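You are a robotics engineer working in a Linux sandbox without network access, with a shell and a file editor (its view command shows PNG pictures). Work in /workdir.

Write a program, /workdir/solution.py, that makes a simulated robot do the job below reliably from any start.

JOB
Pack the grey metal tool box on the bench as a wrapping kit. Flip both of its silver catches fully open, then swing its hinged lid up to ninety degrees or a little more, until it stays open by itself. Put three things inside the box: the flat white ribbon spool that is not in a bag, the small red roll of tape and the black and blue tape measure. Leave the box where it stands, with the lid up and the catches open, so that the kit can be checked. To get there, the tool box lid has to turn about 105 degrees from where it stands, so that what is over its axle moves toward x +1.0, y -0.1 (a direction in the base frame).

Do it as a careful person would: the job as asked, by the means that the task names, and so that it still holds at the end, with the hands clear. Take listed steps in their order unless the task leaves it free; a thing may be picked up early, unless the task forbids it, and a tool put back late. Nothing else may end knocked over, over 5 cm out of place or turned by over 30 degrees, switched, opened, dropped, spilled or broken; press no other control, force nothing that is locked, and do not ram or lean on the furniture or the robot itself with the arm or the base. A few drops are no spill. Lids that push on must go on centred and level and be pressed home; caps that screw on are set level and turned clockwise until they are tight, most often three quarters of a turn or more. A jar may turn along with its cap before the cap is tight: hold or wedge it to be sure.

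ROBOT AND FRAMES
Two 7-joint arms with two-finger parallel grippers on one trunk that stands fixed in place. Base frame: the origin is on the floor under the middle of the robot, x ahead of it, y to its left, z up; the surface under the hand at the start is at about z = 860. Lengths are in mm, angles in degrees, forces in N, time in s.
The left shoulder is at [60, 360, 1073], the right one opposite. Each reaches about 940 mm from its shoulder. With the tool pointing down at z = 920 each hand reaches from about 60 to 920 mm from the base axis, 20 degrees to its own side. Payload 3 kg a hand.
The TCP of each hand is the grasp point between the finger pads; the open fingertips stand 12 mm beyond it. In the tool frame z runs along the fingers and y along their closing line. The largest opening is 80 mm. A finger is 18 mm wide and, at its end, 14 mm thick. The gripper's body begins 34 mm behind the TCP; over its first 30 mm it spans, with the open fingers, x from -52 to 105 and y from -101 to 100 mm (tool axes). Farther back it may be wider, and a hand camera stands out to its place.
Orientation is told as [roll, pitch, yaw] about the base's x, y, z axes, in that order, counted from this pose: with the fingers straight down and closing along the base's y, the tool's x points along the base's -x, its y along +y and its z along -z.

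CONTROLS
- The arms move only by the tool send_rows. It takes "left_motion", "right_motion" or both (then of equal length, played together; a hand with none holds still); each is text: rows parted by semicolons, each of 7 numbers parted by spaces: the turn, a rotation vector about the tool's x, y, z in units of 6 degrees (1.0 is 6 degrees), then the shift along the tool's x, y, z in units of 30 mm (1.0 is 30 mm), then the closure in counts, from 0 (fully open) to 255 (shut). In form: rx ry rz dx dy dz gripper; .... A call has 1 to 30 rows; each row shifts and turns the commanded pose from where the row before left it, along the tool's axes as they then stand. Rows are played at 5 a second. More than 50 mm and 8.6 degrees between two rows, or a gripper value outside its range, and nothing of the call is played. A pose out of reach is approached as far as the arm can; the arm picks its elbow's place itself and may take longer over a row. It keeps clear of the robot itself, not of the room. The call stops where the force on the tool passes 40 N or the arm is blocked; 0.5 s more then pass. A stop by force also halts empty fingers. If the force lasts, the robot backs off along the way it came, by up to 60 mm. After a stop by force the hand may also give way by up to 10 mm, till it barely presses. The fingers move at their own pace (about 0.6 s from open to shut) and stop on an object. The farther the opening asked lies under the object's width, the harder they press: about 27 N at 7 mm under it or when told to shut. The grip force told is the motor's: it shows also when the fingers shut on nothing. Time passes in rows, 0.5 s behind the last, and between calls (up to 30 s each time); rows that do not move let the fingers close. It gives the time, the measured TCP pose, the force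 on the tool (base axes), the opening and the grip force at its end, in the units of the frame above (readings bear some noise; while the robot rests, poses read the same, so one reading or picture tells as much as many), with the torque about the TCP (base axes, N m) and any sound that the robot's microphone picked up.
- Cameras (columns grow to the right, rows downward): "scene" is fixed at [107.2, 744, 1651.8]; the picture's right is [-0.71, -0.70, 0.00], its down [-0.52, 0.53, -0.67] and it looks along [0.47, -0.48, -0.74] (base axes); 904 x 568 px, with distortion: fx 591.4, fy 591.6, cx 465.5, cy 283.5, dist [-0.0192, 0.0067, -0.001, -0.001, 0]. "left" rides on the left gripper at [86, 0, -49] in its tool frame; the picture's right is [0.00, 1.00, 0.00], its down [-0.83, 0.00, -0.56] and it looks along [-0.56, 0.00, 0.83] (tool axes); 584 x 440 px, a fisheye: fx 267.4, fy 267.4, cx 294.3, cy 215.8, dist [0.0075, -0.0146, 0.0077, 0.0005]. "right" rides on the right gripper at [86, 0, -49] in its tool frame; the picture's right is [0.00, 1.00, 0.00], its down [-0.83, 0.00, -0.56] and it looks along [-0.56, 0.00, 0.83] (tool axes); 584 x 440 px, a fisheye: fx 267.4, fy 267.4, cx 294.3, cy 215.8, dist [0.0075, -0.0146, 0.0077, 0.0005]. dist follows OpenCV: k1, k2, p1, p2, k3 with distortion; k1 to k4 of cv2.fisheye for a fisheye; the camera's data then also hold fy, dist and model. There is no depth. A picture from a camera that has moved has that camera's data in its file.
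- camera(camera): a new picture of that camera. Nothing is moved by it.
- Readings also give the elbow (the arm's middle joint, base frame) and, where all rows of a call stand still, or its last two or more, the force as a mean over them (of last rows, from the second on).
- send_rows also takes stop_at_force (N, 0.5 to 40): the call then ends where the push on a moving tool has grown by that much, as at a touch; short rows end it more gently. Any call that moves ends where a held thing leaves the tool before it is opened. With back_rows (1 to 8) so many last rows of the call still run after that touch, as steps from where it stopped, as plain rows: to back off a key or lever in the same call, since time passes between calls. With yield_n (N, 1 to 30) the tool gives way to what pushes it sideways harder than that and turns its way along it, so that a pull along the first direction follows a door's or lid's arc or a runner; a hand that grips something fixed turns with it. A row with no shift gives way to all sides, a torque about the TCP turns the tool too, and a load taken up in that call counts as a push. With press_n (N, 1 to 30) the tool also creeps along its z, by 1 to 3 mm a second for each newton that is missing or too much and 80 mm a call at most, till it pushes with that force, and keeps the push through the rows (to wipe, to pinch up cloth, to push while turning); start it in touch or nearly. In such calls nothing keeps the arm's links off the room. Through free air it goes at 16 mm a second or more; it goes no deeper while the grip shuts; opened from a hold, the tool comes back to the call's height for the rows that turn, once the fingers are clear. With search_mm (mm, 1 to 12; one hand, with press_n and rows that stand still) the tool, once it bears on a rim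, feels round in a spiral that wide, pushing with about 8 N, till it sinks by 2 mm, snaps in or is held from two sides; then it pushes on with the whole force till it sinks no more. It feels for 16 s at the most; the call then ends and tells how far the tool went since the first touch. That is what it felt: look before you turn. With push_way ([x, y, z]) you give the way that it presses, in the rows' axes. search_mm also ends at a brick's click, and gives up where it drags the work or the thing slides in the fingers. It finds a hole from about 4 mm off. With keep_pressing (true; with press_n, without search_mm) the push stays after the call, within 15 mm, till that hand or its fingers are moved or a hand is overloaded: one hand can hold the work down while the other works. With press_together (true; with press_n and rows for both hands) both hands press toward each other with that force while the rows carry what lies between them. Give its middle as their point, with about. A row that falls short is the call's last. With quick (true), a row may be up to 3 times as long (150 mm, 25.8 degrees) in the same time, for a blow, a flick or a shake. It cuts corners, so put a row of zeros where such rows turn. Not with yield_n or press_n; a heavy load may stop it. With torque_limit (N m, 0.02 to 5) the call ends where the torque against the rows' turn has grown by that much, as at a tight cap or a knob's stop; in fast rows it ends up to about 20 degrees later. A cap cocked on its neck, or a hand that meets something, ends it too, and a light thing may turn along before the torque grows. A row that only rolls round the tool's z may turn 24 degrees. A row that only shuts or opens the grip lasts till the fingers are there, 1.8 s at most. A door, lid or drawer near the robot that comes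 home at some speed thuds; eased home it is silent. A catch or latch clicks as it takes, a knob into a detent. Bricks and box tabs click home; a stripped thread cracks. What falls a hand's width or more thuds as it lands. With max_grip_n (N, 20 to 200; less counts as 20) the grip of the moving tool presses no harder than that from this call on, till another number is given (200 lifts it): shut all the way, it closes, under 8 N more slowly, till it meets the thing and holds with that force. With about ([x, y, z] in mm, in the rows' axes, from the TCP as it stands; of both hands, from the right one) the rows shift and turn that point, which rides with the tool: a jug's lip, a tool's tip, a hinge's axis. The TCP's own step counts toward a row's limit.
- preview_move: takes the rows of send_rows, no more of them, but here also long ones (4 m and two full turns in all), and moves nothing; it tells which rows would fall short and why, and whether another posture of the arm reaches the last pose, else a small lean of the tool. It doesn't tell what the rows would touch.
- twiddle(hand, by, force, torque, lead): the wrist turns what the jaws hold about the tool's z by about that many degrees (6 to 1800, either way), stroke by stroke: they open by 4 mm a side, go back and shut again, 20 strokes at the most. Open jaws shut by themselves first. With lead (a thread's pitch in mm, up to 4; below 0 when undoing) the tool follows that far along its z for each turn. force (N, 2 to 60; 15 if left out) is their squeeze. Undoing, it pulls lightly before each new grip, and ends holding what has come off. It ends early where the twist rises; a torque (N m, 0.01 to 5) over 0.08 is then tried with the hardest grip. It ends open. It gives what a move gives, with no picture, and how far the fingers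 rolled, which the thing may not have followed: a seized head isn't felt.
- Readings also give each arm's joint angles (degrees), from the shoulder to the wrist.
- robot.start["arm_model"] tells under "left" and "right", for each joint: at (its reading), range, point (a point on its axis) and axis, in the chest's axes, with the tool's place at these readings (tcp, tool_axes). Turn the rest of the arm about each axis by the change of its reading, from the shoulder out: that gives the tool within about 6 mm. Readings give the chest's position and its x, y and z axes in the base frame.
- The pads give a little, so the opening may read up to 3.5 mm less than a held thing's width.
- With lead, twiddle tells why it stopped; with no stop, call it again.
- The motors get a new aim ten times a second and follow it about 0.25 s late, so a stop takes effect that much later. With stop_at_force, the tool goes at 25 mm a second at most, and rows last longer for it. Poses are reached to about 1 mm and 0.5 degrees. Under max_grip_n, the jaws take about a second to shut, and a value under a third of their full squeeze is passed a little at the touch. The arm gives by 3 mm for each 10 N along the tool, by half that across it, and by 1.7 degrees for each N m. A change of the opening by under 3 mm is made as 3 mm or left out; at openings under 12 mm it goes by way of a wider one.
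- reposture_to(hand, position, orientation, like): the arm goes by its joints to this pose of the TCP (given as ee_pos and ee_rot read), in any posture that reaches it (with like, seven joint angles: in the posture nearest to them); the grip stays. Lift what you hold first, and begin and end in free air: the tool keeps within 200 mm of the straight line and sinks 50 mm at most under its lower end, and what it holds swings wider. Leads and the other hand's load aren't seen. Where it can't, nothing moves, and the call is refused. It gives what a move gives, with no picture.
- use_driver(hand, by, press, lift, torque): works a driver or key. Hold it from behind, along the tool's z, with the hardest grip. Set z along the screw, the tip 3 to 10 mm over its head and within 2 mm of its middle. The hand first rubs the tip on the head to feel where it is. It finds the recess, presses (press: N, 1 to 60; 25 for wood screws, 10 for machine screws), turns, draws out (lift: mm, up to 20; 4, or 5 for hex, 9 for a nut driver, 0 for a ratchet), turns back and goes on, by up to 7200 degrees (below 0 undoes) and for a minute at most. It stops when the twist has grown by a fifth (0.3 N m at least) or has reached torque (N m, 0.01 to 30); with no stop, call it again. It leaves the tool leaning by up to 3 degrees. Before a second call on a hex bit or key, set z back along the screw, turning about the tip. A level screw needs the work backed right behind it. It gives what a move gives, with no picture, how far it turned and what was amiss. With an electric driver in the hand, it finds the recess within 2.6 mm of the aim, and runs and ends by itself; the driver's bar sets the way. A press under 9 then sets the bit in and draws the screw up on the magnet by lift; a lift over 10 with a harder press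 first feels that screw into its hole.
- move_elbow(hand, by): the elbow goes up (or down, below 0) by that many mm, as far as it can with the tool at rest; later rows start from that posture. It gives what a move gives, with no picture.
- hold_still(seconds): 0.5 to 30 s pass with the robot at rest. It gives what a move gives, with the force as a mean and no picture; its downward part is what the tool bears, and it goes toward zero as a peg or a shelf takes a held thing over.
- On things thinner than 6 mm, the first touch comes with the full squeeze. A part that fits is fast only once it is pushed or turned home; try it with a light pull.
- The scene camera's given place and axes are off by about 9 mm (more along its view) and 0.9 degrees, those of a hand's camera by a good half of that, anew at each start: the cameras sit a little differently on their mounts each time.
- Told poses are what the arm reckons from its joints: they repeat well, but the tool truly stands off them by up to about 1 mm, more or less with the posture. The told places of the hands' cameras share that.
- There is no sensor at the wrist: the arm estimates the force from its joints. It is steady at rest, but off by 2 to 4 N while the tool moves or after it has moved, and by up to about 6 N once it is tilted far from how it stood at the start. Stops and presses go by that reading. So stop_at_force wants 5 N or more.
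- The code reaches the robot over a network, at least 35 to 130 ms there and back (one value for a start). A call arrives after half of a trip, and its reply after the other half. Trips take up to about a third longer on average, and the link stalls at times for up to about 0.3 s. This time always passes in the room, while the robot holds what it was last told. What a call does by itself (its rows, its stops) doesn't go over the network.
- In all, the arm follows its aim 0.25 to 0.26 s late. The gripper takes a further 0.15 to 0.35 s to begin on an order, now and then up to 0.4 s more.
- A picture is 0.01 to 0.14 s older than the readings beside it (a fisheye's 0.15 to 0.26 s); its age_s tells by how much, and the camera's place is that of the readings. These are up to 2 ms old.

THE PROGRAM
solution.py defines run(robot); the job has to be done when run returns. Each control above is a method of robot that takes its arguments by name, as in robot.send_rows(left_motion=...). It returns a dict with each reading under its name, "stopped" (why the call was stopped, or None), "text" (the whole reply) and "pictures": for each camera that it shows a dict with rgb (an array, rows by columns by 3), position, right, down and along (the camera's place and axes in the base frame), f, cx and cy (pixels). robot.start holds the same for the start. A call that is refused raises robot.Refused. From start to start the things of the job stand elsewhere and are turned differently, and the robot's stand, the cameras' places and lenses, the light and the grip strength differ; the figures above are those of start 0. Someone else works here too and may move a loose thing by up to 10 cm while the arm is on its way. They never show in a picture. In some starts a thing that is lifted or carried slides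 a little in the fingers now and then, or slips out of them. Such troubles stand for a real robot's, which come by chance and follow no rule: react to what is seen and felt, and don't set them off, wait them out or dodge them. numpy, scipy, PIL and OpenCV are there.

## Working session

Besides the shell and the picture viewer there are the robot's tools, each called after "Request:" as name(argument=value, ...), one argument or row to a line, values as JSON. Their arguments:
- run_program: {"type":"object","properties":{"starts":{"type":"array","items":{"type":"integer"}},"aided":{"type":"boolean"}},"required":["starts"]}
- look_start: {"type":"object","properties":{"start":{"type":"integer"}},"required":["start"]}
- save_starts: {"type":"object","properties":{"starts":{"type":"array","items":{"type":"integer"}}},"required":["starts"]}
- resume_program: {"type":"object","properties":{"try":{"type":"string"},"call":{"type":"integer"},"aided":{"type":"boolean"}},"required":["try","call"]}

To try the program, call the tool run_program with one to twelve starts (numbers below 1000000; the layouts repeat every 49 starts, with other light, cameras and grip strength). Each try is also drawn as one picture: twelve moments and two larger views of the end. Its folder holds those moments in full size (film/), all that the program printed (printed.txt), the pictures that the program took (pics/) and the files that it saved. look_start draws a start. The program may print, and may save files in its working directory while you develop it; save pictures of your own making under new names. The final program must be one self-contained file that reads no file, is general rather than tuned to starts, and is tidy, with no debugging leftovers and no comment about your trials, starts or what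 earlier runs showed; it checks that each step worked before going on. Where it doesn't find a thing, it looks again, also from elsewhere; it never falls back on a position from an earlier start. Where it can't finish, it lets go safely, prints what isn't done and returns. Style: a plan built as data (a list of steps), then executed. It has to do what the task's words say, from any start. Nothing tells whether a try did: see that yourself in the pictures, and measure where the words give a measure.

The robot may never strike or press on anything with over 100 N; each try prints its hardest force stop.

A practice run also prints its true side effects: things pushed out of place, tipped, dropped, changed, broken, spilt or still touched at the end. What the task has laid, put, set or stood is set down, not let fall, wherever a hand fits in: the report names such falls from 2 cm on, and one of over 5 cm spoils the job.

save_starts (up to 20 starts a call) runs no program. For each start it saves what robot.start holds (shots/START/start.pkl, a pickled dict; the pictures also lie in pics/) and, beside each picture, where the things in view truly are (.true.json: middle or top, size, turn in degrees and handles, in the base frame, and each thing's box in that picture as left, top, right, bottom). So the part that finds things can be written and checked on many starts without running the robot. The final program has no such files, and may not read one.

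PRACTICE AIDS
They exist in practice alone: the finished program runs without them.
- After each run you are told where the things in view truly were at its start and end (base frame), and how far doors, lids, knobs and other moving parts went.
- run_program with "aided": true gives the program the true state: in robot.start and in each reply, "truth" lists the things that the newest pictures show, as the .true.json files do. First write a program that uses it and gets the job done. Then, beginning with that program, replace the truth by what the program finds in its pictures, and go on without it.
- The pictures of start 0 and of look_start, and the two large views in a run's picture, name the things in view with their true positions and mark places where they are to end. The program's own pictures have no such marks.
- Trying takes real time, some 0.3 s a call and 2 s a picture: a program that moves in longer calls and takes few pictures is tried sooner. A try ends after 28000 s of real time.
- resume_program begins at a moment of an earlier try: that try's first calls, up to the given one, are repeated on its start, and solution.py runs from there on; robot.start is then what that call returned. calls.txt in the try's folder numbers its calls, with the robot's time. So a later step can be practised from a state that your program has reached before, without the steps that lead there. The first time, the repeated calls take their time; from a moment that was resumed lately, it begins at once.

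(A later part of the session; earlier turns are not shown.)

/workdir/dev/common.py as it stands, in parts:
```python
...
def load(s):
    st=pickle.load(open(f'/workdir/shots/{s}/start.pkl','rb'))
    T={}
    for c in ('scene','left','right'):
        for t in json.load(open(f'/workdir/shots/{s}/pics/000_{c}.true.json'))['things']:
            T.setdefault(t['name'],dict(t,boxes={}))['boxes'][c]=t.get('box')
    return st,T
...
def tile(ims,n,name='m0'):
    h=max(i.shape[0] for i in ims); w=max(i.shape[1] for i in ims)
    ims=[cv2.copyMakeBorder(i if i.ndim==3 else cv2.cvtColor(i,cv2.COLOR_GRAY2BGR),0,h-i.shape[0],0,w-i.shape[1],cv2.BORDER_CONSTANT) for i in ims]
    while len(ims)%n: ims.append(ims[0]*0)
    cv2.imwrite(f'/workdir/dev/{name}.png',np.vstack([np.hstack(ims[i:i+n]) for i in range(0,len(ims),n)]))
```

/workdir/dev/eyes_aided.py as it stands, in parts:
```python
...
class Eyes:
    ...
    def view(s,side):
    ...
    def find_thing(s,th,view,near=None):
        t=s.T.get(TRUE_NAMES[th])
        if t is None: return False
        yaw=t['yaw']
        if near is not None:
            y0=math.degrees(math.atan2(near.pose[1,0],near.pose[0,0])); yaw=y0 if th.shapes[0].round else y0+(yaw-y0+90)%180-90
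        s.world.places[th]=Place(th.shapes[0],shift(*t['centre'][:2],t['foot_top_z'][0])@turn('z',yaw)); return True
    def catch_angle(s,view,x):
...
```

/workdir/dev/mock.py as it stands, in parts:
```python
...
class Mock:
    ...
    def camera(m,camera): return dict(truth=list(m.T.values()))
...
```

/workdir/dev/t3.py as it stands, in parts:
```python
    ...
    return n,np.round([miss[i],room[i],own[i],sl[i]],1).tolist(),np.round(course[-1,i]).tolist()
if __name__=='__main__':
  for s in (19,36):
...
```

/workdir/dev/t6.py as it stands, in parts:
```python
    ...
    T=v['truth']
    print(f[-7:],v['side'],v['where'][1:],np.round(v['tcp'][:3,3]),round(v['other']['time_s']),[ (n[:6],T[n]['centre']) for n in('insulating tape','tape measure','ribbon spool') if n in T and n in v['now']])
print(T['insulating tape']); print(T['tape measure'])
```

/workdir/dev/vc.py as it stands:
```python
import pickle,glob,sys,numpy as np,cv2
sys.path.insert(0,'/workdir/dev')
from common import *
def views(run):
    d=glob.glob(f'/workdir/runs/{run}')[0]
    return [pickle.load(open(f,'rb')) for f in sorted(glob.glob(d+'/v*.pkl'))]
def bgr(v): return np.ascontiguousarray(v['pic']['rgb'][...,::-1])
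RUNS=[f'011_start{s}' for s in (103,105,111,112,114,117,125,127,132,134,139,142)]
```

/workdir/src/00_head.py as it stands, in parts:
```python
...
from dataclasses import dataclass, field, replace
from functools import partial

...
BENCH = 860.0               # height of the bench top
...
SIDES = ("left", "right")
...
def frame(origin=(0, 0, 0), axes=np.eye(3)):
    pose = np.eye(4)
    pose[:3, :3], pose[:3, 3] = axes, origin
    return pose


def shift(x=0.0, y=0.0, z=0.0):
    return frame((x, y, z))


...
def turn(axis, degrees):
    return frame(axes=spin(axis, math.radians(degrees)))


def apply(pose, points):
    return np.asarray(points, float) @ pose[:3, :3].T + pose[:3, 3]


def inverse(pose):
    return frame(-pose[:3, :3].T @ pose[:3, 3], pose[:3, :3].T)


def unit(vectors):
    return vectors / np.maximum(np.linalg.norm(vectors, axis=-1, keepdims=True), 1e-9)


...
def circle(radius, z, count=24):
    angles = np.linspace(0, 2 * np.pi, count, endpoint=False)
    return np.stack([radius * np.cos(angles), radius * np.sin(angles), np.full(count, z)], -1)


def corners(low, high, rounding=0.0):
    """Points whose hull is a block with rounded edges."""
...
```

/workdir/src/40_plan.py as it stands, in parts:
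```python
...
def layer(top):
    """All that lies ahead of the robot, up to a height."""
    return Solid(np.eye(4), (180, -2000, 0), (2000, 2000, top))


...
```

View /workdir/dev/m0.png

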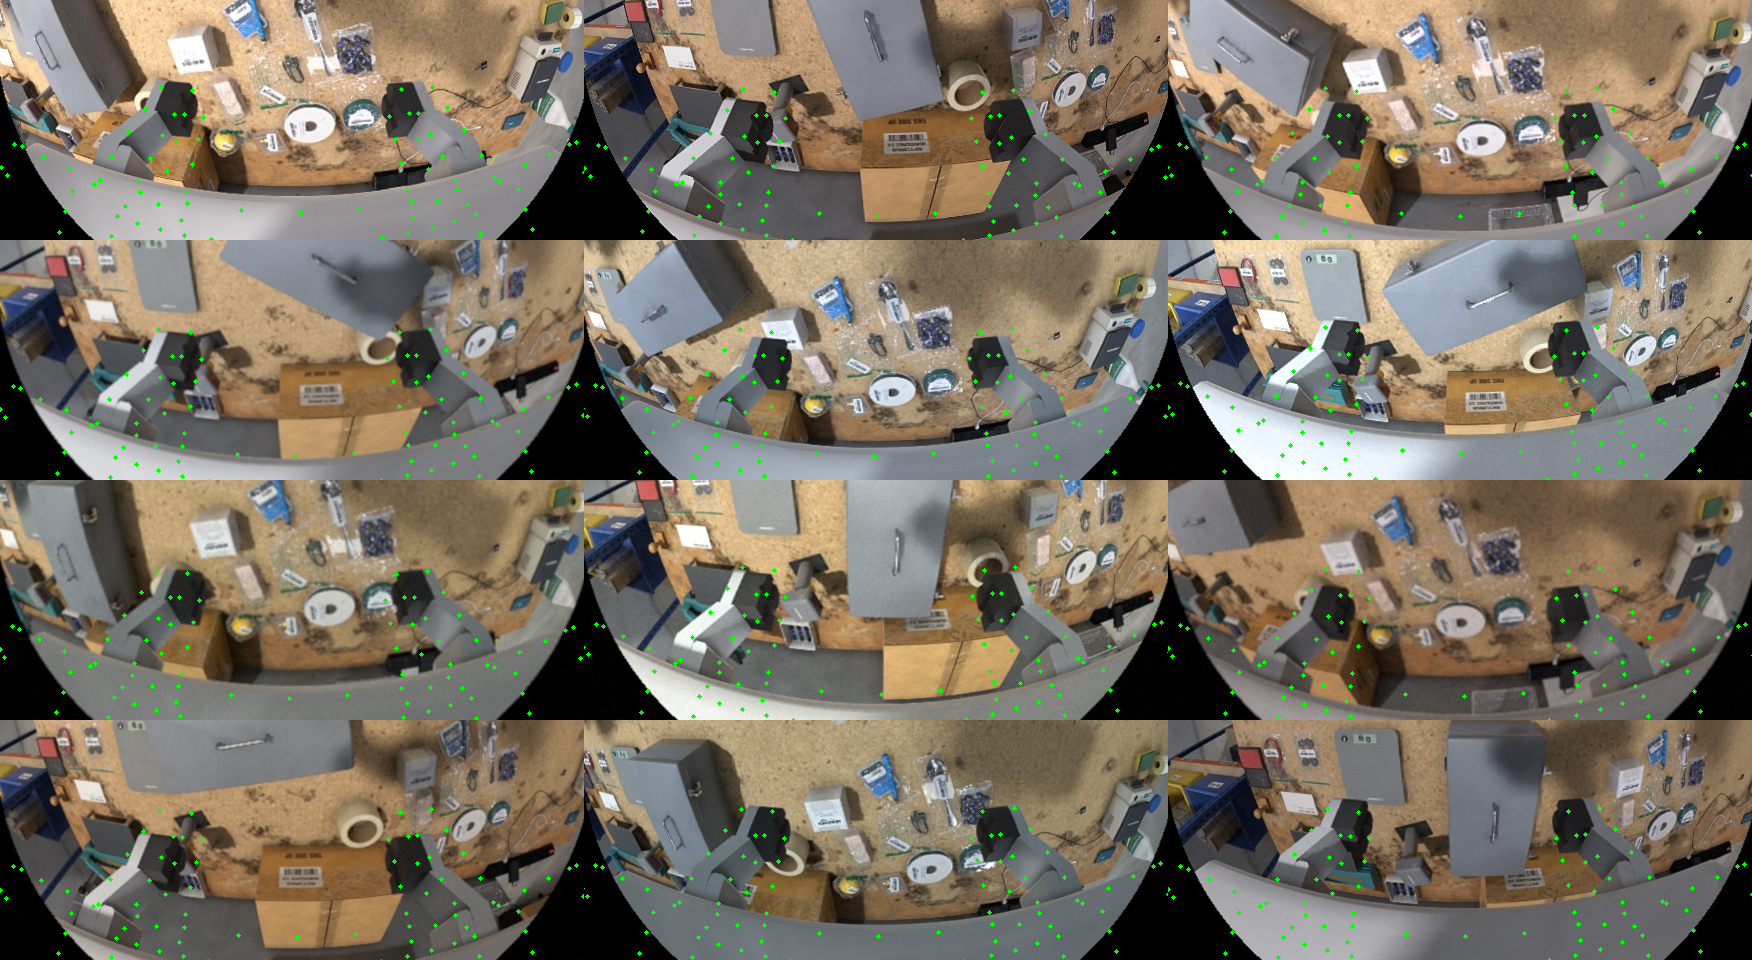

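```bash
cd /workdir && cat > src/50_view.py <<'E'

# ---------------------------------------------------------------- pictures

FIELD = 68.0                # half the angle of a hand camera's useful view
MAP_X, MAP_Y, CELL = (100, 1150), (-900, 950), 2.0
MAP = np.stack(np.meshgrid(np.arange(*MAP_X, CELL), np.arange(*MAP_Y, CELL), BENCH, indexing="ij"), -1)[:, :, 0]


def ramp(values, zero, one):
    return np.clip((values - zero) / (one - zero), 0, 1).astype(np.float32)


def blur(image, sigma):
    return cv2.GaussianBlur(image, (0, 0), sigma)


def block(low, high):
    """Points along the edges of a block."""
    ends = corners(low, high)
    return np.vstack([np.linspace(a, b, 12) for a, b in itertools.combinations(ends, 2) if (a != b).sum() == 1])


# What a hand hides from its own camera while its fingers are open (tool frame).
HAND_PARTS = [block((-31, -90, -60), (29, 90, -35))] + [
    part * (1, side, 1) for side in (-1, 1)
    for part in (block((-9, 38, -8), (9, 55, 13)),
                 np.vstack([block((-9, 44, -8), (9, 56, -4)), block((-10, 54, -34), (10, 70, -26))]))]


@dataclass
class Camera:
    """What has been learnt about a hand's camera."""
    mount: np.ndarray = field(default_factory=lambda: np.eye(4))    # its true pose in its told one
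    bench_hue: np.ndarray = None


class View:
    """A picture from a hand's fisheye camera."""

    def __init__(self, camera, picture, tcp):
        self.camera, self.tcp = camera, tcp
        self.told = frame(picture["position"], np.column_stack([picture[k] for k in ("right", "down", "along")]))
        self.focal = np.array([picture["f"], picture["fy"]])
        self.centre = np.array([picture["cx"], picture["cy"]])
        self.lens = np.array([1, *picture["dist"][:4]])
        colour = np.log(blur(picture["rgb"].astype(np.float32), 0.7) + 6)
        self.light = colour.mean(-1)
        self.hue = colour[..., ::2] - colour[..., 1:2]
        self.mask()

    @property
    def pose(self):
        return self.told @ self.camera.mount

    def pixels(self, points):
        local = apply(inverse(self.pose), points)
        across = np.hypot(local[..., 0], local[..., 1]) + 1e-9
        angle = np.minimum(np.arctan2(across, local[..., 2]), 1.6)
        scale = angle * np.polyval(self.lens[::-1], angle ** 2) / across
        return self.centre + self.focal * local[..., :2] * scale[..., None]

    def rays(self, pixels):
        """Directions in the camera's own axes."""
        flat = (pixels - self.centre) / self.focal
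        radius = angle = np.linalg.norm(flat, axis=-1, keepdims=True)
        for _ in range(4):
            angle = radius / np.polyval(self.lens[::-1], angle ** 2)
        return np.concatenate([unit(flat) * np.sin(angle), np.cos(angle)], -1)

    def on_level(self, pixels, z):
        """The points at a height that some pixels show."""
        return pierce(self.pose, self.rays(pixels), z)

    def mask(self, margin=12):
        """Mark the pixels that show the room, and not the hand or the lens's rim."""
        self.clear = np.zeros(self.light.shape, np.float32)
        cv2.circle(self.clear, self.centre.round().astype(int), round(self.focal[0] * math.radians(FIELD)), 1, -1)
        for part in HAND_PARTS:
            edges = self.pixels(apply(self.tcp, part)).round().astype(np.int32)
            rim = cv2.convexHull(edges) if part is not HAND_PARTS[0] else None
            if rim is None:
                for x, y in edges:
                    cv2.rectangle(self.clear, (x - 25, y - margin), (x + 25, y + 500), 0, -1)
            else:
                cv2.fillConvexPoly(self.clear, rim, 0)
                cv2.polylines(self.clear, [rim], True, 0, 2 * margin)

    def at_pixels(self, layer, pixels):
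        flat = np.float32(pixels).reshape(-1, pixels.shape[-2], 2)
        values = cv2.remap(layer, flat, None, cv2.INTER_LINEAR)
        return values.reshape(pixels.shape[:-1] + layer.shape[2:])

    def sample(self, layer, points):
        """A layer's values at some points, and how far each of them is in view."""
        pixels = self.pixels(points)
        return self.at_pixels(layer, pixels), self.at_pixels(self.clear, pixels)


def pierce(pose, rays, z):
    """Where a camera's rays meet a level."""
    ways = rays @ pose[:3, :3].T
    return pose[:3, 3] + ways * (z - pose[2, 3]) / np.minimum(ways[..., 2:], -1e-3)
E
cat > dev/t8.py <<'E'
import sys; sys.path.insert(0,'/workdir/dev')
from vc import *
for f in ('00_head','10_arm','30_world','50_view'): exec(open(f'/workdir/src/{f}.py').read())
for r in RUNS:
    V=views(r); 
    for side in SIDES:
        out=[]
        for v in V:
            if v['side']!=side: continue
            w=View(Camera(),v['pic'],v['tcp'])
            P=MAP[100:220:2,450:650:2]
            h,ok=w.sample(w.hue,P); l,_=w.sample(w.light,P)
            m=(ok>.99)&(h[...,0]-h[...,1]>0.3)
            if m.sum()>2000: out.append((*np.median(h[m],0),np.percentile(l[m],80),w.light[w.clear>0].mean()))
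        out=np.array(out)
        print(r,side,len(out),'hue',out[:,:2].mean(0).round(2),out[:,:2].std(0).round(3),'light',out[:,2].round(2),'mean',out[:,3].round(2))
E
python3 dev/t8.py
```

```text
011_start103 left 6 hue [ 0.18 -0.26] [0.009 0.008] light [5.34 5.31 5.   5.35 5.31 5.23] mean [4.88 4.82 4.57 4.75 4.81 4.77]
011_start103 right 21 hue [ 0.2  -0.25] [0.009 0.008] light [4.99 4.9  5.1  4.76 5.21 5.12 5.2  5.14 4.88 5.16 4.89 5.24 5.25 4.84
 4.88 5.1  4.84 4.97 5.13 4.74 4.83] mean [4.66 4.54 4.7  4.35 4.88 4.8  4.87 4.61 4.58 4.71 4.56 4.65 4.52 4.31
 4.1  4.62 4.31 4.18 4.65 4.22 4.04]
011_start105 left 7 hue [ 0.19 -0.25] [0.001 0.002] light [5.26 5.13 5.18 5.2  5.17 5.21 5.19] mean [4.8  4.68 4.75 4.75 4.71 4.72 4.71]
011_start105 right 14 hue [ 0.17 -0.26] [0.003 0.003] light [5.04 4.84 5.06 4.92 5.06 5.02 5.03 5.05 5.09 5.1  5.08 5.08 5.1  5.06] mean [4.73 4.53 4.63 4.53 4.79 4.88 4.77 4.81 4.83 4.82 4.75 4.54 4.4  4.72]
011_start111 left 5 hue [ 0.12 -0.21] [0.002 0.004] light [5.2  5.11 5.12 5.09 5.07] mean [4.74 4.62 4.66 4.57 4.63]
011_start111 right 19 hue [ 0.13 -0.23] [0.003 0.005] light [5.17 4.85 5.14 4.97 5.15 5.18 5.19 5.2  5.18 5.19 5.22 5.15 5.17 5.16
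 5.18 5.26 5.19 5.21 5.24] mean [4.86 4.56 4.68 4.55 4.76 4.82 4.81 4.83 4.81 4.83 4.86 4.74 4.63 4.47
 4.64 4.74 4.57 4.74 4.84]
011_start112 left 7 hue [ 0.16 -0.3 ] [0.001 0.002] light [5.08 5.09 5.05 5.11 5.08 5.06 5.14] mean [4.67 4.59 4.64 4.63 4.6  4.52 4.78]
011_start112 right 13 hue [ 0.16 -0.3 ] [0.002 0.004] light [5.17 5.12 5.11 5.06 5.08 4.9  5.13 5.09 5.11 5.19 5.02 5.06 5.13] mean [4.83 4.76 4.65 4.67 4.76 4.58 4.68 4.43 4.64 4.54 4.53 4.4  4.45]
011_start114 left 5 hue [ 0.21 -0.29] [0.001 0.002] light [4.97 4.92 5.   4.94 4.77] mean [4.52 4.48 4.61 4.5  4.53]
011_start114 right 19 hue [ 0.21 -0.31] [0.002 0.003] light [4.89 4.99 4.81 4.91 5.02 4.86 5.04 4.94 4.93 4.93 4.96 4.99 4.97 4.72
 4.99 4.99 4.91 4.95 4.93] mean [4.64 4.69 4.45 4.51 4.68 4.52 4.72 4.61 4.66 4.59 4.56 4.63 4.49 4.36
 4.52 4.49 4.24 4.54 4.56]
011_start117 left 11 hue [ 0.11 -0.25] [0.001 0.002] light [5.06 5.05 5.09 5.07 5.1  5.14 5.04 5.07 5.07 5.09 5.05] mean [4.61 4.56 4.65 4.6  4.53 4.69 4.48 4.59 4.63 4.65 4.61]
011_start117 right 7 hue [ 0.18 -0.26] [0.003 0.002] light [4.88 4.97 4.78 4.89 4.84 4.75 4.79] mean [4.51 4.59 4.29 4.46 4.53 4.43 4.45]
011_start125 left 8 hue [ 0.17 -0.3 ] [0.002 0.002] light [5.   5.03 5.09 5.07 4.92 5.07 5.   5.07] mean [4.51 4.53 4.65 4.57 4.49 4.49 4.31 4.59]
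011_start125 right 12 hue [ 0.23 -0.34] [0.002 0.003] light [4.96 4.95 4.82 4.81 4.68 4.93 4.86 4.64 4.87 4.9  4.87 4.87] mean [4.62 4.61 4.39 4.4  4.58 4.43 4.42 4.21 4.43 4.38 4.36 4.32]
011_start127 left 14 hue [ 0.19 -0.33] [0.003 0.004] light [5.1  5.12 5.18 4.89 5.09 5.05 5.05 5.09 5.18 5.15 5.16 5.1  4.98 5.11] mean [4.67 4.7  4.75 4.57 4.52 4.65 4.62 4.67 4.76 4.73 4.65 4.67 4.58 4.63]
011_start127 right 20 hue [ 0.19 -0.33] [0.004 0.002] light [4.92 5.03 4.96 4.92 4.92 4.96 4.69 4.94 4.96 4.95 5.03 4.94 5.07 4.95
 5.   4.82 4.86 4.93 4.92 4.98] mean [4.61 4.71 4.55 4.54 4.64 4.56 4.51 4.68 4.57 4.68 4.63 4.68 4.54 4.46
 4.39 4.42 4.42 4.48 4.34 4.44]
011_start132 left 8 hue [ 0.17 -0.28] [0.001 0.001] light [5.08 5.05 5.13 5.05 5.   5.14 5.08 5.07] mean [4.6  4.53 4.68 4.53 4.54 4.64 4.49 4.63]
011_start132 right 15 hue [ 0.2  -0.31] [0.002 0.002] light [5.   4.92 4.91 4.92 5.05 4.98 5.   5.14 4.91 5.06 4.99 4.94 5.03 5.
 5.08] mean [4.72 4.52 4.58 4.68 4.57 4.49 4.69 4.66 4.63 4.44 4.51 4.39 4.52 4.42
 4.45]
011_start134 left 3 hue [ 0.13 -0.26] [0.031 0.012] light [5.42 5.42 5.18] mean [5.   4.95 4.81]
011_start134 right 12 hue [ 0.17 -0.28] [0.007 0.011] light [4.98 4.97 5.22 4.95 5.22 5.22 5.28 5.21 5.14 5.23 5.28 5.16] mean [4.64 4.58 4.77 4.53 4.79 4.78 4.84 4.76 4.7  4.67 4.69 4.36]
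011_start139 left 5 hue [ 0.15 -0.26] [0.001 0.003] light [5.11 5.15 5.14 5.13 5.09] mean [4.69 4.65 4.73 4.63 4.53]
011_start139 right 18 hue [ 0.17 -0.26] [0.004 0.004] light [5.01 5.07 4.86 5.12 5.14 5.13 5.21 5.1  5.17 4.94 5.1  4.97 4.63 5.02
 5.08 4.99 4.84 5.14] mean [4.71 4.66 4.58 4.85 4.67 4.79 4.74 4.79 4.7  4.65 4.5  4.62 4.55 4.44
 4.69 4.56 4.22 4.54]
011_start142 left 8 hue [ 0.19 -0.27] [0.002 0.003] light [5.07 5.21 5.12 5.12 4.88 5.08 5.02 5.15] mean [4.67 4.76 4.75 4.71 4.31 4.61 4.57 4.57]
011_start142 right 14 hue [ 0.15 -0.23] [0.002 0.001] light [4.95 4.96 4.92 5.05 5.06 5.   4.95 5.02 5.04 4.94 5.08 5.04 4.97 5.02] mean [4.63 4.55 4.64 4.65 4.67 4.65 4.57 4.71 4.66 4.6  4.55 4.61 4.35 4.48]
```

```bash
cd /workdir && cat > dev/t9.py <<'E'
import sys; sys.path.insert(0,'/workdir/dev')
from vc import *
for f in ('00_head','10_arm','30_world','50_view'): exec(open(f'/workdir/src/{f}.py').read())
ims=[]
for r,i in (('011_start114',0),('011_start114',8),('011_start134',1),('011_start125',3)):
    V=views(r); v=V[i]
    w=View(Camera(),v['pic'],v['tcp'])
    P=MAP[100:220:2,300:650:2]
    h,ok=w.sample(w.hue,P); m=(ok>.99)&(h[...,0]-h[...,1]>0.3); b=np.median(h[m],0)
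    d=w.hue-b; n=np.array([-0.17,0.27]); cool=d@n/(n@n); red=d@np.array([0.27,0.17])/np.linalg.norm(n)
    im=bgr(v).copy(); im[w.clear<0.5]//=2
    ims+=[im[:,20:565],cv2.applyColorMap((ramp(cool,-1,3)*255).astype(np.uint8),cv2.COLORMAP_TURBO)[:,20:565],cv2.applyColorMap((ramp(red,-0.5,1.0)*255).astype(np.uint8),cv2.COLORMAP_TURBO)[:,20:565]]
tile(ims,3)
E
python3 dev/t9.py
```

```text
(no output)
```

View /workdir/dev/m0.png

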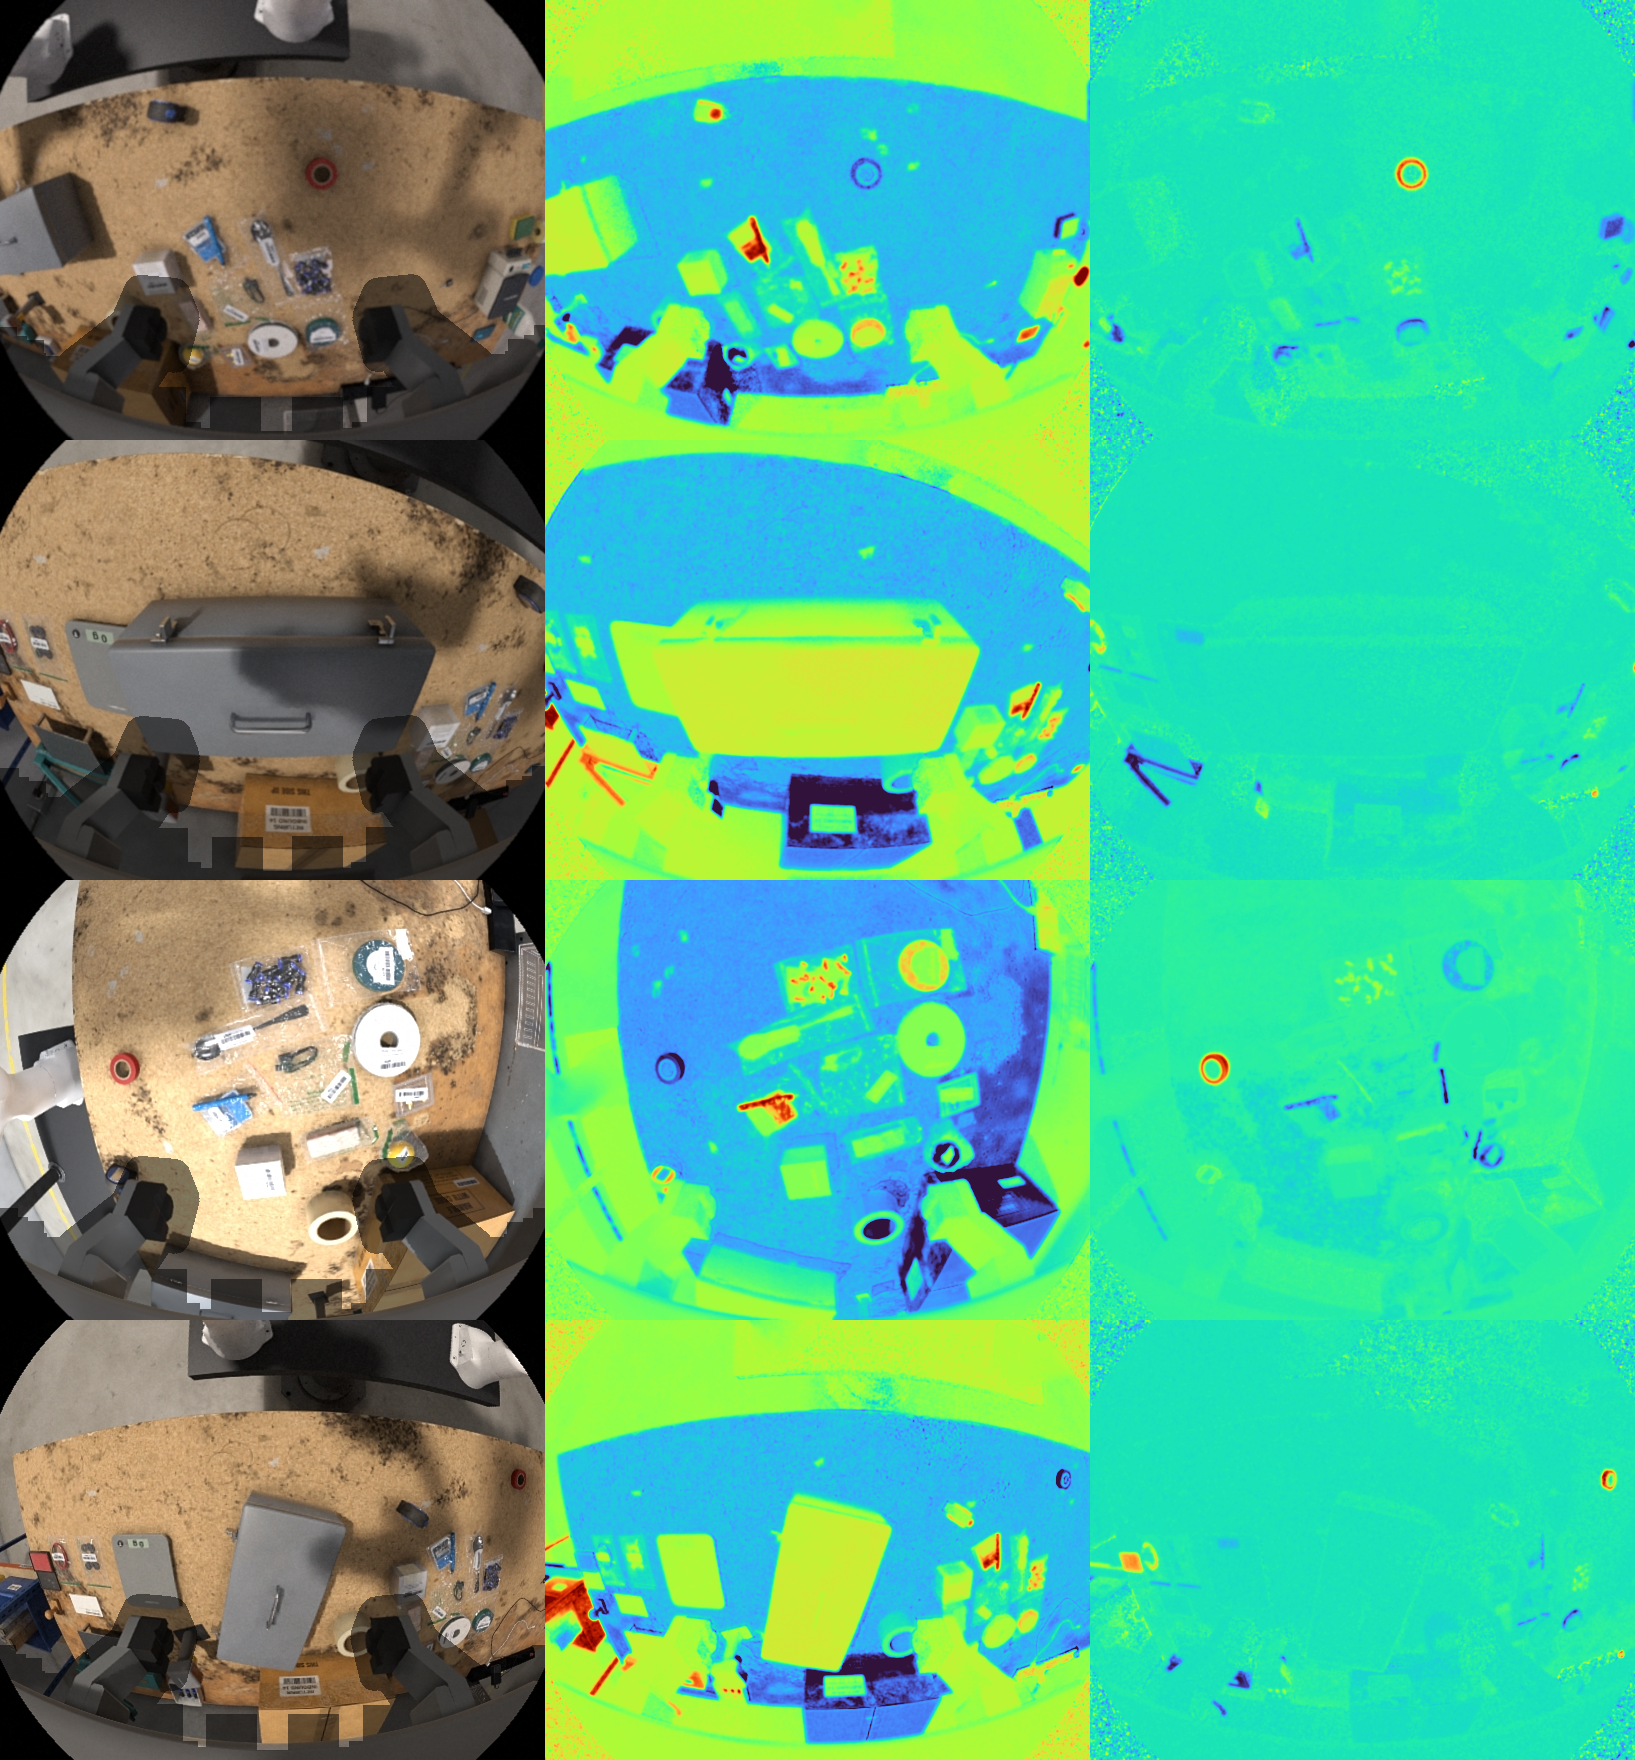

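```bash
cd /workdir && cat > src/50_view.py <<'E'

# ---------------------------------------------------------------- pictures

FIELD = 66.0                # half the angle of a hand camera's useful view
CELL = 2.0                  # MAP holds the points of a grid on the bench, this far apart
MAP = np.stack(np.meshgrid(np.arange(100, 1150, CELL), np.arange(-900, 950, CELL), BENCH, indexing="ij"), -1)[:, :, 0]
# Hue is the logarithm of red and of blue over green, counted from the bench's own; shadows leave it alone.
TO_GREY, TO_RED = np.array([-1.67, 2.65], np.float32), np.array([0.85, 0.53], np.float32)


def ramp(values, zero, one):
    return np.clip((values - zero) / (one - zero), 0, 1).astype(np.float32)


def blur(image, sigma):
    return cv2.GaussianBlur(image, (0, 0), sigma)


def pierce(pose, rays, z):
    """Where a camera's rays meet a level below it."""
    ways = rays @ pose[:3, :3].T
    return pose[:3, 3] + ways * (z - pose[2, 3]) / np.minimum(ways[..., 2:], -1e-3)


@dataclass
class Camera:
    """What has been learnt about a hand's camera."""
    mount: np.ndarray = field(default_factory=lambda: np.eye(4))    # its true pose within its told one
    bench_hue: np.ndarray = None
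    bench_light: float = None


class View:
    """A picture from the fisheye camera of a hand whose fingers are open."""

    def __init__(self, camera, picture, tcp):
        self.camera, self.tcp = camera, tcp
        self.told = frame(picture["position"], np.column_stack([picture[k] for k in ("right", "down", "along")]))
        self.focal = np.array([picture["f"], picture["fy"]])
        self.centre = np.array([picture["cx"], picture["cy"]])
        self.lens = np.array([*picture["dist"][3::-1], 1])
        self.colour = blur(picture["rgb"].astype(np.float32), 0.7)
        logs = np.log(self.colour + 6)
        self.light, self.hue = logs.mean(-1), logs[..., ::2] - logs[..., 1:2]
        self.clear = self.unhidden()

    @property
    def pose(self):
        return self.told @ self.camera.mount

    @cached_property
    def cool(self):
        """0 for the bench, about 1.3 for white, grey and black, and more for blue."""
        return (self.hue - self.camera.bench_hue) @ TO_GREY

    @cached_property
    def red(self):
        """0 for the bench and for grey, about 0.8 for red, and below 0 for green."""
        return (self.hue - self.camera.bench_hue) @ TO_RED

    @cached_property
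    def bright(self):
        """The logarithm of the brightness over that of the bench."""
        return self.light - self.camera.bench_light

    def pixels(self, points):
        local = apply(inverse(self.pose), points)
        across = np.hypot(local[..., 0], local[..., 1]) + 1e-9
        angle = np.minimum(np.arctan2(across, local[..., 2]), 1.6)
        scale = angle * np.polyval(self.lens, angle ** 2) / across
        return self.centre + self.focal * local[..., :2] * scale[..., None]

    def rays(self, pixels):
        """The directions of pixels, in the camera's own axes."""
        flat = (pixels - self.centre) / self.focal
        radius = angle = np.linalg.norm(flat, axis=-1, keepdims=True)
        for _ in range(4):
            angle = radius / np.polyval(self.lens, angle ** 2)
        return np.concatenate([unit(flat) * np.sin(angle), np.cos(angle)], -1)

    def unhidden(self, margin=4.0):
        """1 for the pixels that show the room, 0 for the hand and for the rim of the lens."""
        rows, columns = self.light.shape
        rays = self.rays(np.stack(np.meshgrid(np.arange(1.5, columns, 4), np.arange(1.5, rows, 4)), -1))
        on_tool = turn("y", -90) @ inverse(self.tcp) @ self.pose
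        clear = (rays[..., 2] > math.cos(math.radians(FIELD))) & (pierce(on_tool, rays, 31)[..., 0] < 35 - margin)
        for level in (-10, 0, 10):
            behind, aside, _ = np.moveaxis(pierce(on_tool, rays, level), -1, 0)
            outer = 56 + margin + 0.6 * np.maximum(behind, 0)
            clear &= (behind < -12 - margin) | (abs(aside) < 40 - margin) | (abs(aside) > outer)
        return cv2.resize(np.float32(clear), (columns, rows), interpolation=cv2.INTER_NEAREST)

    def read(self, layer, pixels):
        values = cv2.remap(layer, np.float32(pixels).reshape(-1, pixels.shape[-2], 2), None, cv2.INTER_LINEAR)
        return values.reshape(pixels.shape[:-1] + layer.shape[2:])

    def sample(self, layer, points):
        """A layer's values at some points, and whether each of them is in view."""
        pixels = self.pixels(points)
        return self.read(layer, pixels), self.read(self.clear, pixels) > 0.99

    def overlooks(self, points, slope=1.2):
        """Whether points lie steeply enough below the camera to be seen well."""
        line = self.pose[:3, 3] - points
        return np.hypot(line[..., 0], line[..., 1]) < slope * line[..., 2]


def learn_bench_colour(camera, views):
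    """Most of what is warm in colour on the near half of the bench is its bare top."""
    found = []
    for view in views:
        values, seen = view.sample(np.dstack([view.hue, view.light]), MAP[:300:4, ::4])
        found.append(values[seen & (values[..., 0] - values[..., 1] > 0.2)])
    found = np.vstack(found)
    camera.bench_hue, camera.bench_light = np.median(found[:, :2], 0), np.percentile(found[:, 2], 75)


def grain(view):
    """The bench's grain on the map as one view shows it, and where that view shows bare bench."""
    values, seen = view.sample(np.dstack([view.light, view.cool]), MAP)
    light = np.ascontiguousarray(values[..., 0])
    return blur(light, 0.6) - blur(light, 4), seen & view.overlooks(MAP) & (abs(values[..., 1]) < 0.5)


def matches(first, second, reach, half=16):
    """Pairs of map points at which two views' grains show the same patch of the bench."""
    (image, bare), (other, also_bare) = first, second
    shared = cv2.blur(np.float32(bare & also_bare), (2 * half + 1,) * 2)
    edge, pairs = half + reach, []
    for i, j in edge + 24 * np.argwhere(shared[edge:-edge:24, edge:-edge:24] > 0.97):
        scores = cv2.matchTemplate(other[i - edge:i + edge + 1, j - edge:j + edge + 1],
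                                   image[i - half:i + half + 1, j - half:j + half + 1], cv2.TM_CCOEFF_NORMED)
        u, v = np.unravel_index(scores.argmax(), scores.shape)
        if scores[u, v] > 0.6 and 0 < u < 2 * reach and 0 < v < 2 * reach:
            offset = u - reach + vertex(*scores[u - 1:u + 2, v]), v - reach + vertex(*scores[u, v - 1:v + 2]), 0
            pairs.append((MAP[i, j], MAP[i, j] + CELL * np.array(offset)))
    return np.reshape(pairs, (-1, 2, 3))


def vertex(before, peak, after):
    """Where a parabola through three values peaks, in steps from the middle one."""
    return (after - before) / (2 * np.maximum(2 * peak - before - after, 1e-9))


def learn_mounts(cameras, views, reach):
    """Shift and turn the cameras on their mounts until all views agree about the bench.

    Tells by how much they still disagree.
    """
    grains, links = [grain(view) for view in views], []
    for (a, first), (b, second) in itertools.combinations(zip(views, grains), 2):
        pairs = matches(first, second, reach)
        links.append([(view, unit(apply(inverse(view.pose), pairs[:, k]))) for k, view in enumerate((a, b))])
    if sum(len(link[0][1]) for link in links) < 60:
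        return math.inf

    def misfit(errors):
        for camera, error in zip(cameras, errors.reshape(-1, 6)):
            camera.mount = frame(4 * error[:3], Rotation.from_rotvec(0.008 * error[3:]).as_matrix())
        gaps = [pierce(a.pose, rays, BENCH) - pierce(b.pose, others, BENCH) for (a, rays), (b, others) in links]
        return np.concatenate([np.vstack(gaps)[:, :2].ravel(), errors])

    errors = least_squares(misfit, np.zeros(6 * len(cameras)), loss="soft_l1", f_scale=0.7).x
    return np.median(abs(misfit(errors)))
E
sed -i 's/from functools import partial/from functools import cached_property, partial/' src/00_head.py
cat > dev/vl.py <<'E'
import sys,time; sys.path.insert(0,'/workdir/dev')
from vc import *
import glob as _g
for f in sorted(_g.glob('/workdir/src/[0-6]*.py')): exec(compile(open(f).read(),f,'exec'))
def prep(r,cache=True):
    V=views(r); cams={s:Camera() for s in SIDES}
    import os
    fn=f'/workdir/dev/cache_{r}.pkl'
    if cache and os.path.exists(fn):
        for s,d in pickle.load(open(fn,'rb')).items(): cams[s].__dict__.update(d)
    else:
        W=[View(cams[v['side']],v['pic'],v['tcp']) for v in V[:7]]
        for s in SIDES: learn_bench_colour(cams[s],[w for w in W if w.camera is cams[s]])
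        t=time.time(); res=[learn_mounts(list(cams.values()),W,k) for k in (12,3)]
        print(r,np.round(res,2),round(time.time()-t,1),*[(c.mount[:3,3].round(1),Rotation.from_matrix(c.mount[:3,:3]).as_rotvec(degrees=True).round(2)) for c in cams.values()])
        pickle.dump({s:c.__dict__ for s,c in cams.items()},open(fn,'wb'))
    W=[View(cams[v['side']],v['pic'],v['tcp']) for v in V]
    for v,w in zip(V,W): w.v=v
    return W
E
cat > dev/t10.py <<'E'
exec(open('/workdir/dev/vl.py').read())
ims=[]
for r in RUNS:
    W=prep(r,False)
    w=W[0 if len(ims)%2 else 8]; im=bgr(w.v).copy(); im[w.clear<.5]//=2; ims.append(im[150:])
tile(ims,3)
E
python3 dev/t10.py
```

```text
011_start103 [0.3  0.23] 1.4 (array([ 1.8,  5.4, -5.9]), array([-0.22,  0.52,  0.13])) (array([ 0.9,  3.5, 11.3]), array([ 0.28, -0.13,  0.41]))
011_start105 [0.29 0.26] 1.2 (array([ 1.5, -2.8,  0.4]), array([-0.52, -0.22, -0.03])) (array([-1. ,  2.7,  1.3]), array([0.02, 0.23, 0.29]))
011_start111 [0.36 0.39] 1.2 (array([-2.6, -2. , -8.4]), array([0.07, 0.88, 0.01])) (array([ 3.3,  4.2, -4.3]), array([-0.37,  0.05, -0.  ]))
011_start112 [0.34 0.3 ] 1.5 (array([-3. ,  2.7, -4.6]), array([ 0.49,  0.44, -0.56])) (array([0.9, 2.4, 3.7]), array([-0.26, -0.18, -0.11]))
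011_start114 [0.21 0.2 ] 1.4 (array([ 6.6, -2.9,  0.4]), array([-0.14,  0.08,  0.53])) (array([ 4.7, -4.4,  6.4]), array([0.06, 0.05, 0.33]))
011_start117 [0.25 0.24] 1.6 (array([-1.5,  2.4, -4.8]), array([-0.35,  0.1 , -0.16])) (array([ 2.6,  5.3, -8.9]), array([-0.34, -0.47,  0.32]))
011_start125 [0.24 0.22] 1.6 (array([ 1.3, -1. , -6.3]), array([ 0.4 , -0.  ,  0.05])) (array([3. , 0.1, 0.2]), array([ 0.09, -0.06,  0.28]))
011_start127 [0.43 0.4 ] 1.4 (array([ 1.3, -2.8, -0.9]), array([-0.28,  0.25,  0.41])) (array([ 4.7, -1.3,  9.6]), array([-0.55, -0.18,  0.07]))
011_start132 [0.38 0.35] 1.8 (array([ 1.7, -0.4, -5.4]), array([ 0.28, -0.07, -0.39])) (array([  2.1,  -2.5, -16.3]), array([-0.22, -0.48, -0.22]))
011_start134 [0.36 0.32] 1.4 (array([ 0.4, -0.1,  5.9]), array([ 0.05,  0.25, -0.24])) (array([ -3.3,  -3.9, -11.6]), array([-0.25, -0.57,  0.25]))
011_start139 [0.28 0.27] 1.1 (array([-1.3,  5.3,  3. ]), array([ 0.71,  0.1 , -0.13])) (array([ 1.8,  4.7, -4.5]), array([ 0.38,  0.33, -0.23]))
011_start142 [0.48 0.46] 1.4 (array([ 0.9,  0.7, -1.3]), array([-0.12,  0.16, -0.1 ])) (array([-1.3, -0.9, -6.6]), array([-0.59,  0.01, -0.26]))
```

View /workdir/dev/m0.png

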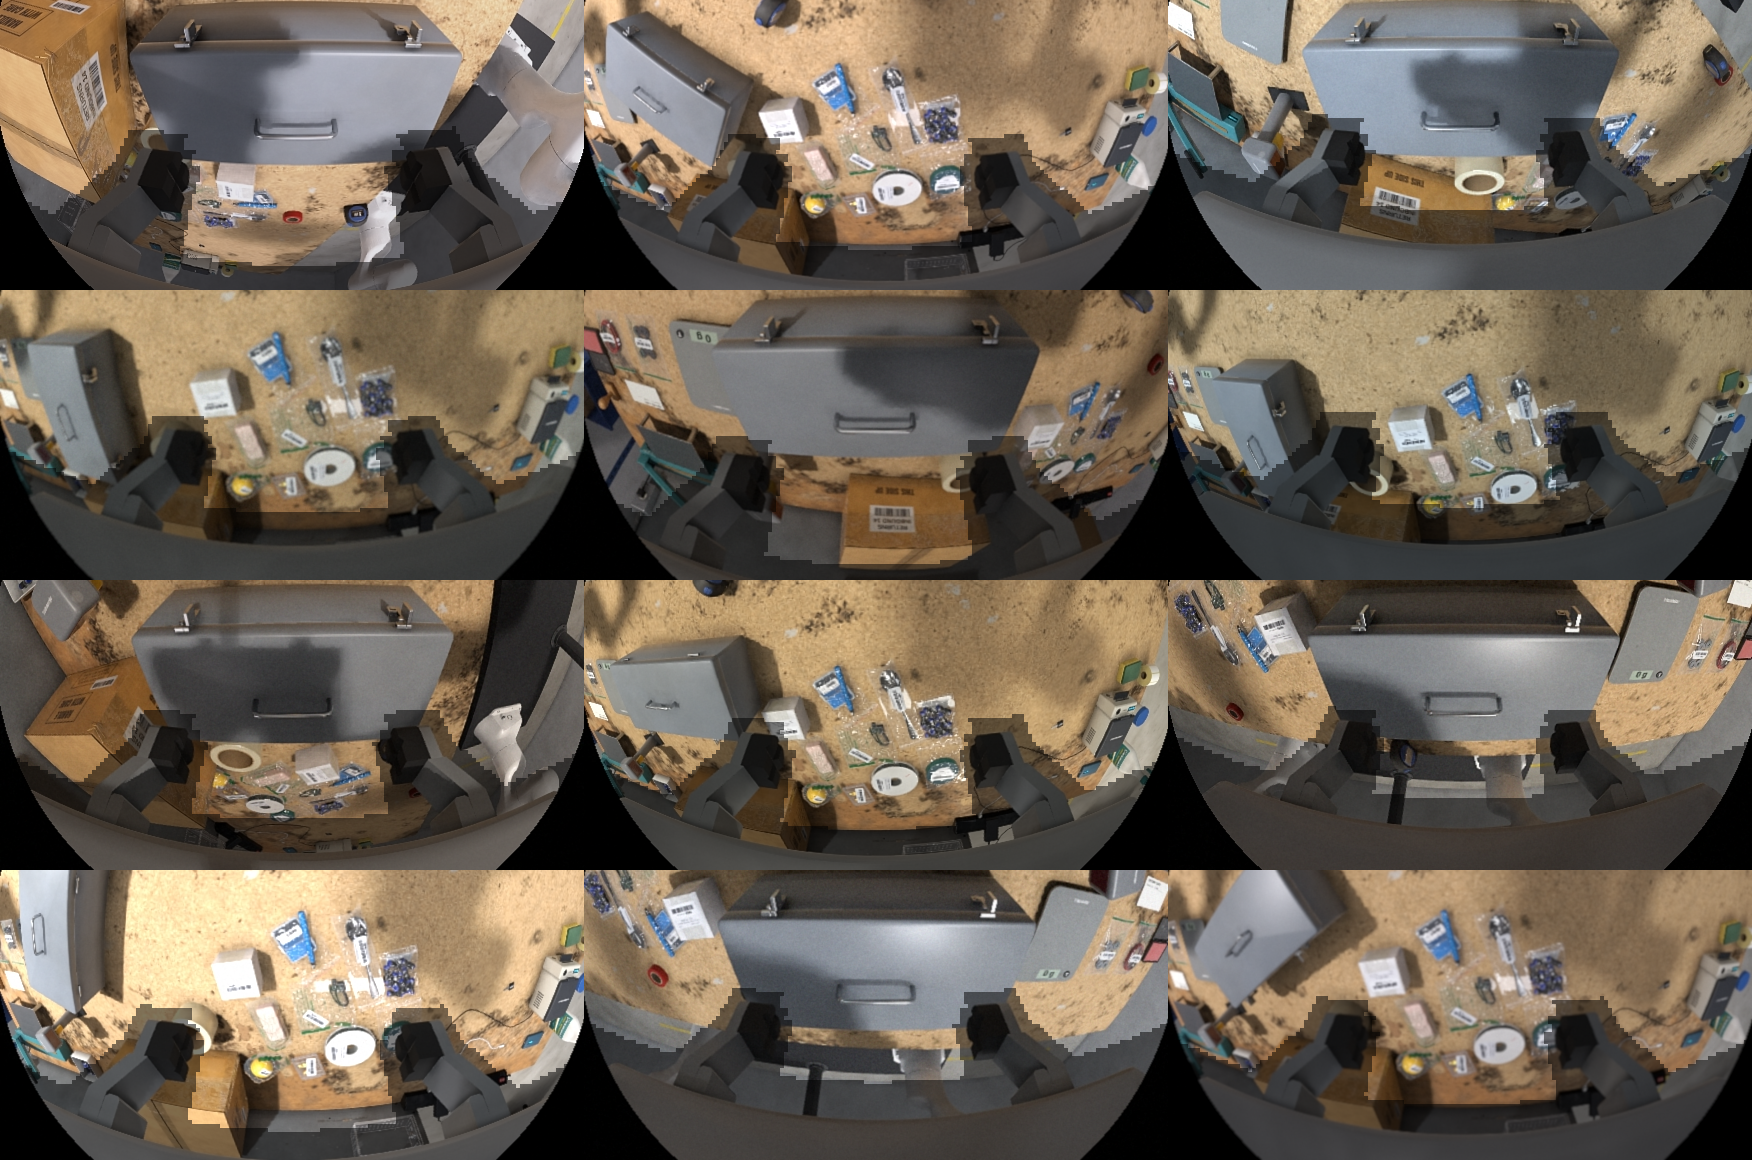

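```bash
cd /workdir && cat > dev/t11.py <<'E'
exec(open('/workdir/dev/vl.py').read())
def orth(w,o,u,v,ur,vr,s=4,grid=10):
    us=np.arange(ur[0],ur[1],1/s); vs=np.arange(vr[1],vr[0],-1/s)
    P=o+us[None,:,None]*u+vs[:,None,None]*v
    m=w.pixels(P).astype(np.float32)
    im=cv2.remap(bgr(w.v),m[...,0],m[...,1],cv2.INTER_CUBIC)
    im=(255*(im/255.)**0.6).astype(np.uint8)
    ov=im.copy()
    for a in range(int(np.ceil(ur[0]/grid))*grid,int(ur[1]),grid):
        x=int((a-ur[0])*s); cv2.line(ov,(x,0),(x,im.shape[0]),(0,255,255),1); cv2.putText(im,str(a),(x+2,10),0,.35,(0,0,255))
    for a in range(int(np.ceil(vr[0]/grid))*grid,int(vr[1]),grid):
        y=int((vr[1]-a)*s); cv2.line(ov,(0,y),(im.shape[1],y),(0,255,255),1); cv2.putText(im,str(a),(2,y-2),0,.35,(0,0,255))
    return cv2.addWeighted(im,.85,ov,.15,0)
if __name__=='__main__':
  ims=[]
  for r in RUNS:
    W=prep(r)
    best=[]
    for w in W:
        t=w.v['truth'].get('tape measure')
        if t is None or t['centre'][2]>894 and t['foot_top_z'][0]>862: continue
        P=shift(*t['centre'][:2],BENCH)@turn('z',t['yaw']); c=apply(inverse(P),w.pose[:3,3])
        ok=w.sample(w.light,np.array([[t['centre']]]))[1].all()
        if not ok: continue
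        if t['tilt']>45:
            if w in (W[27],W[28]): ims.append(orth(w,P[:3,3]+(0,0,30),P[:3,0],P[:3,1],(-50,50),(-50,50)))
            continue
        best.append((np.linalg.norm(c)**2/abs(c[1]),len(best),w,P,c))
    _,_,w,P,c=min(best)
    ims.append(orth(w,P[:3,3]+np.sign(c[1])*14*P[:3,1],P[:3,0],P[:3,2],(-50,50),(-15,85)))
    _,_,w,P,c=min(best,key=lambda b:np.linalg.norm(b[4]))
    ims.append(orth(w,P[:3,3]+(0,0,40),P[:3,0],P[:3,1],(-50,50),(-50,50)))
  tile(ims[:20],5)
E
python3 dev/t11.py
```

```text
(no output)
```

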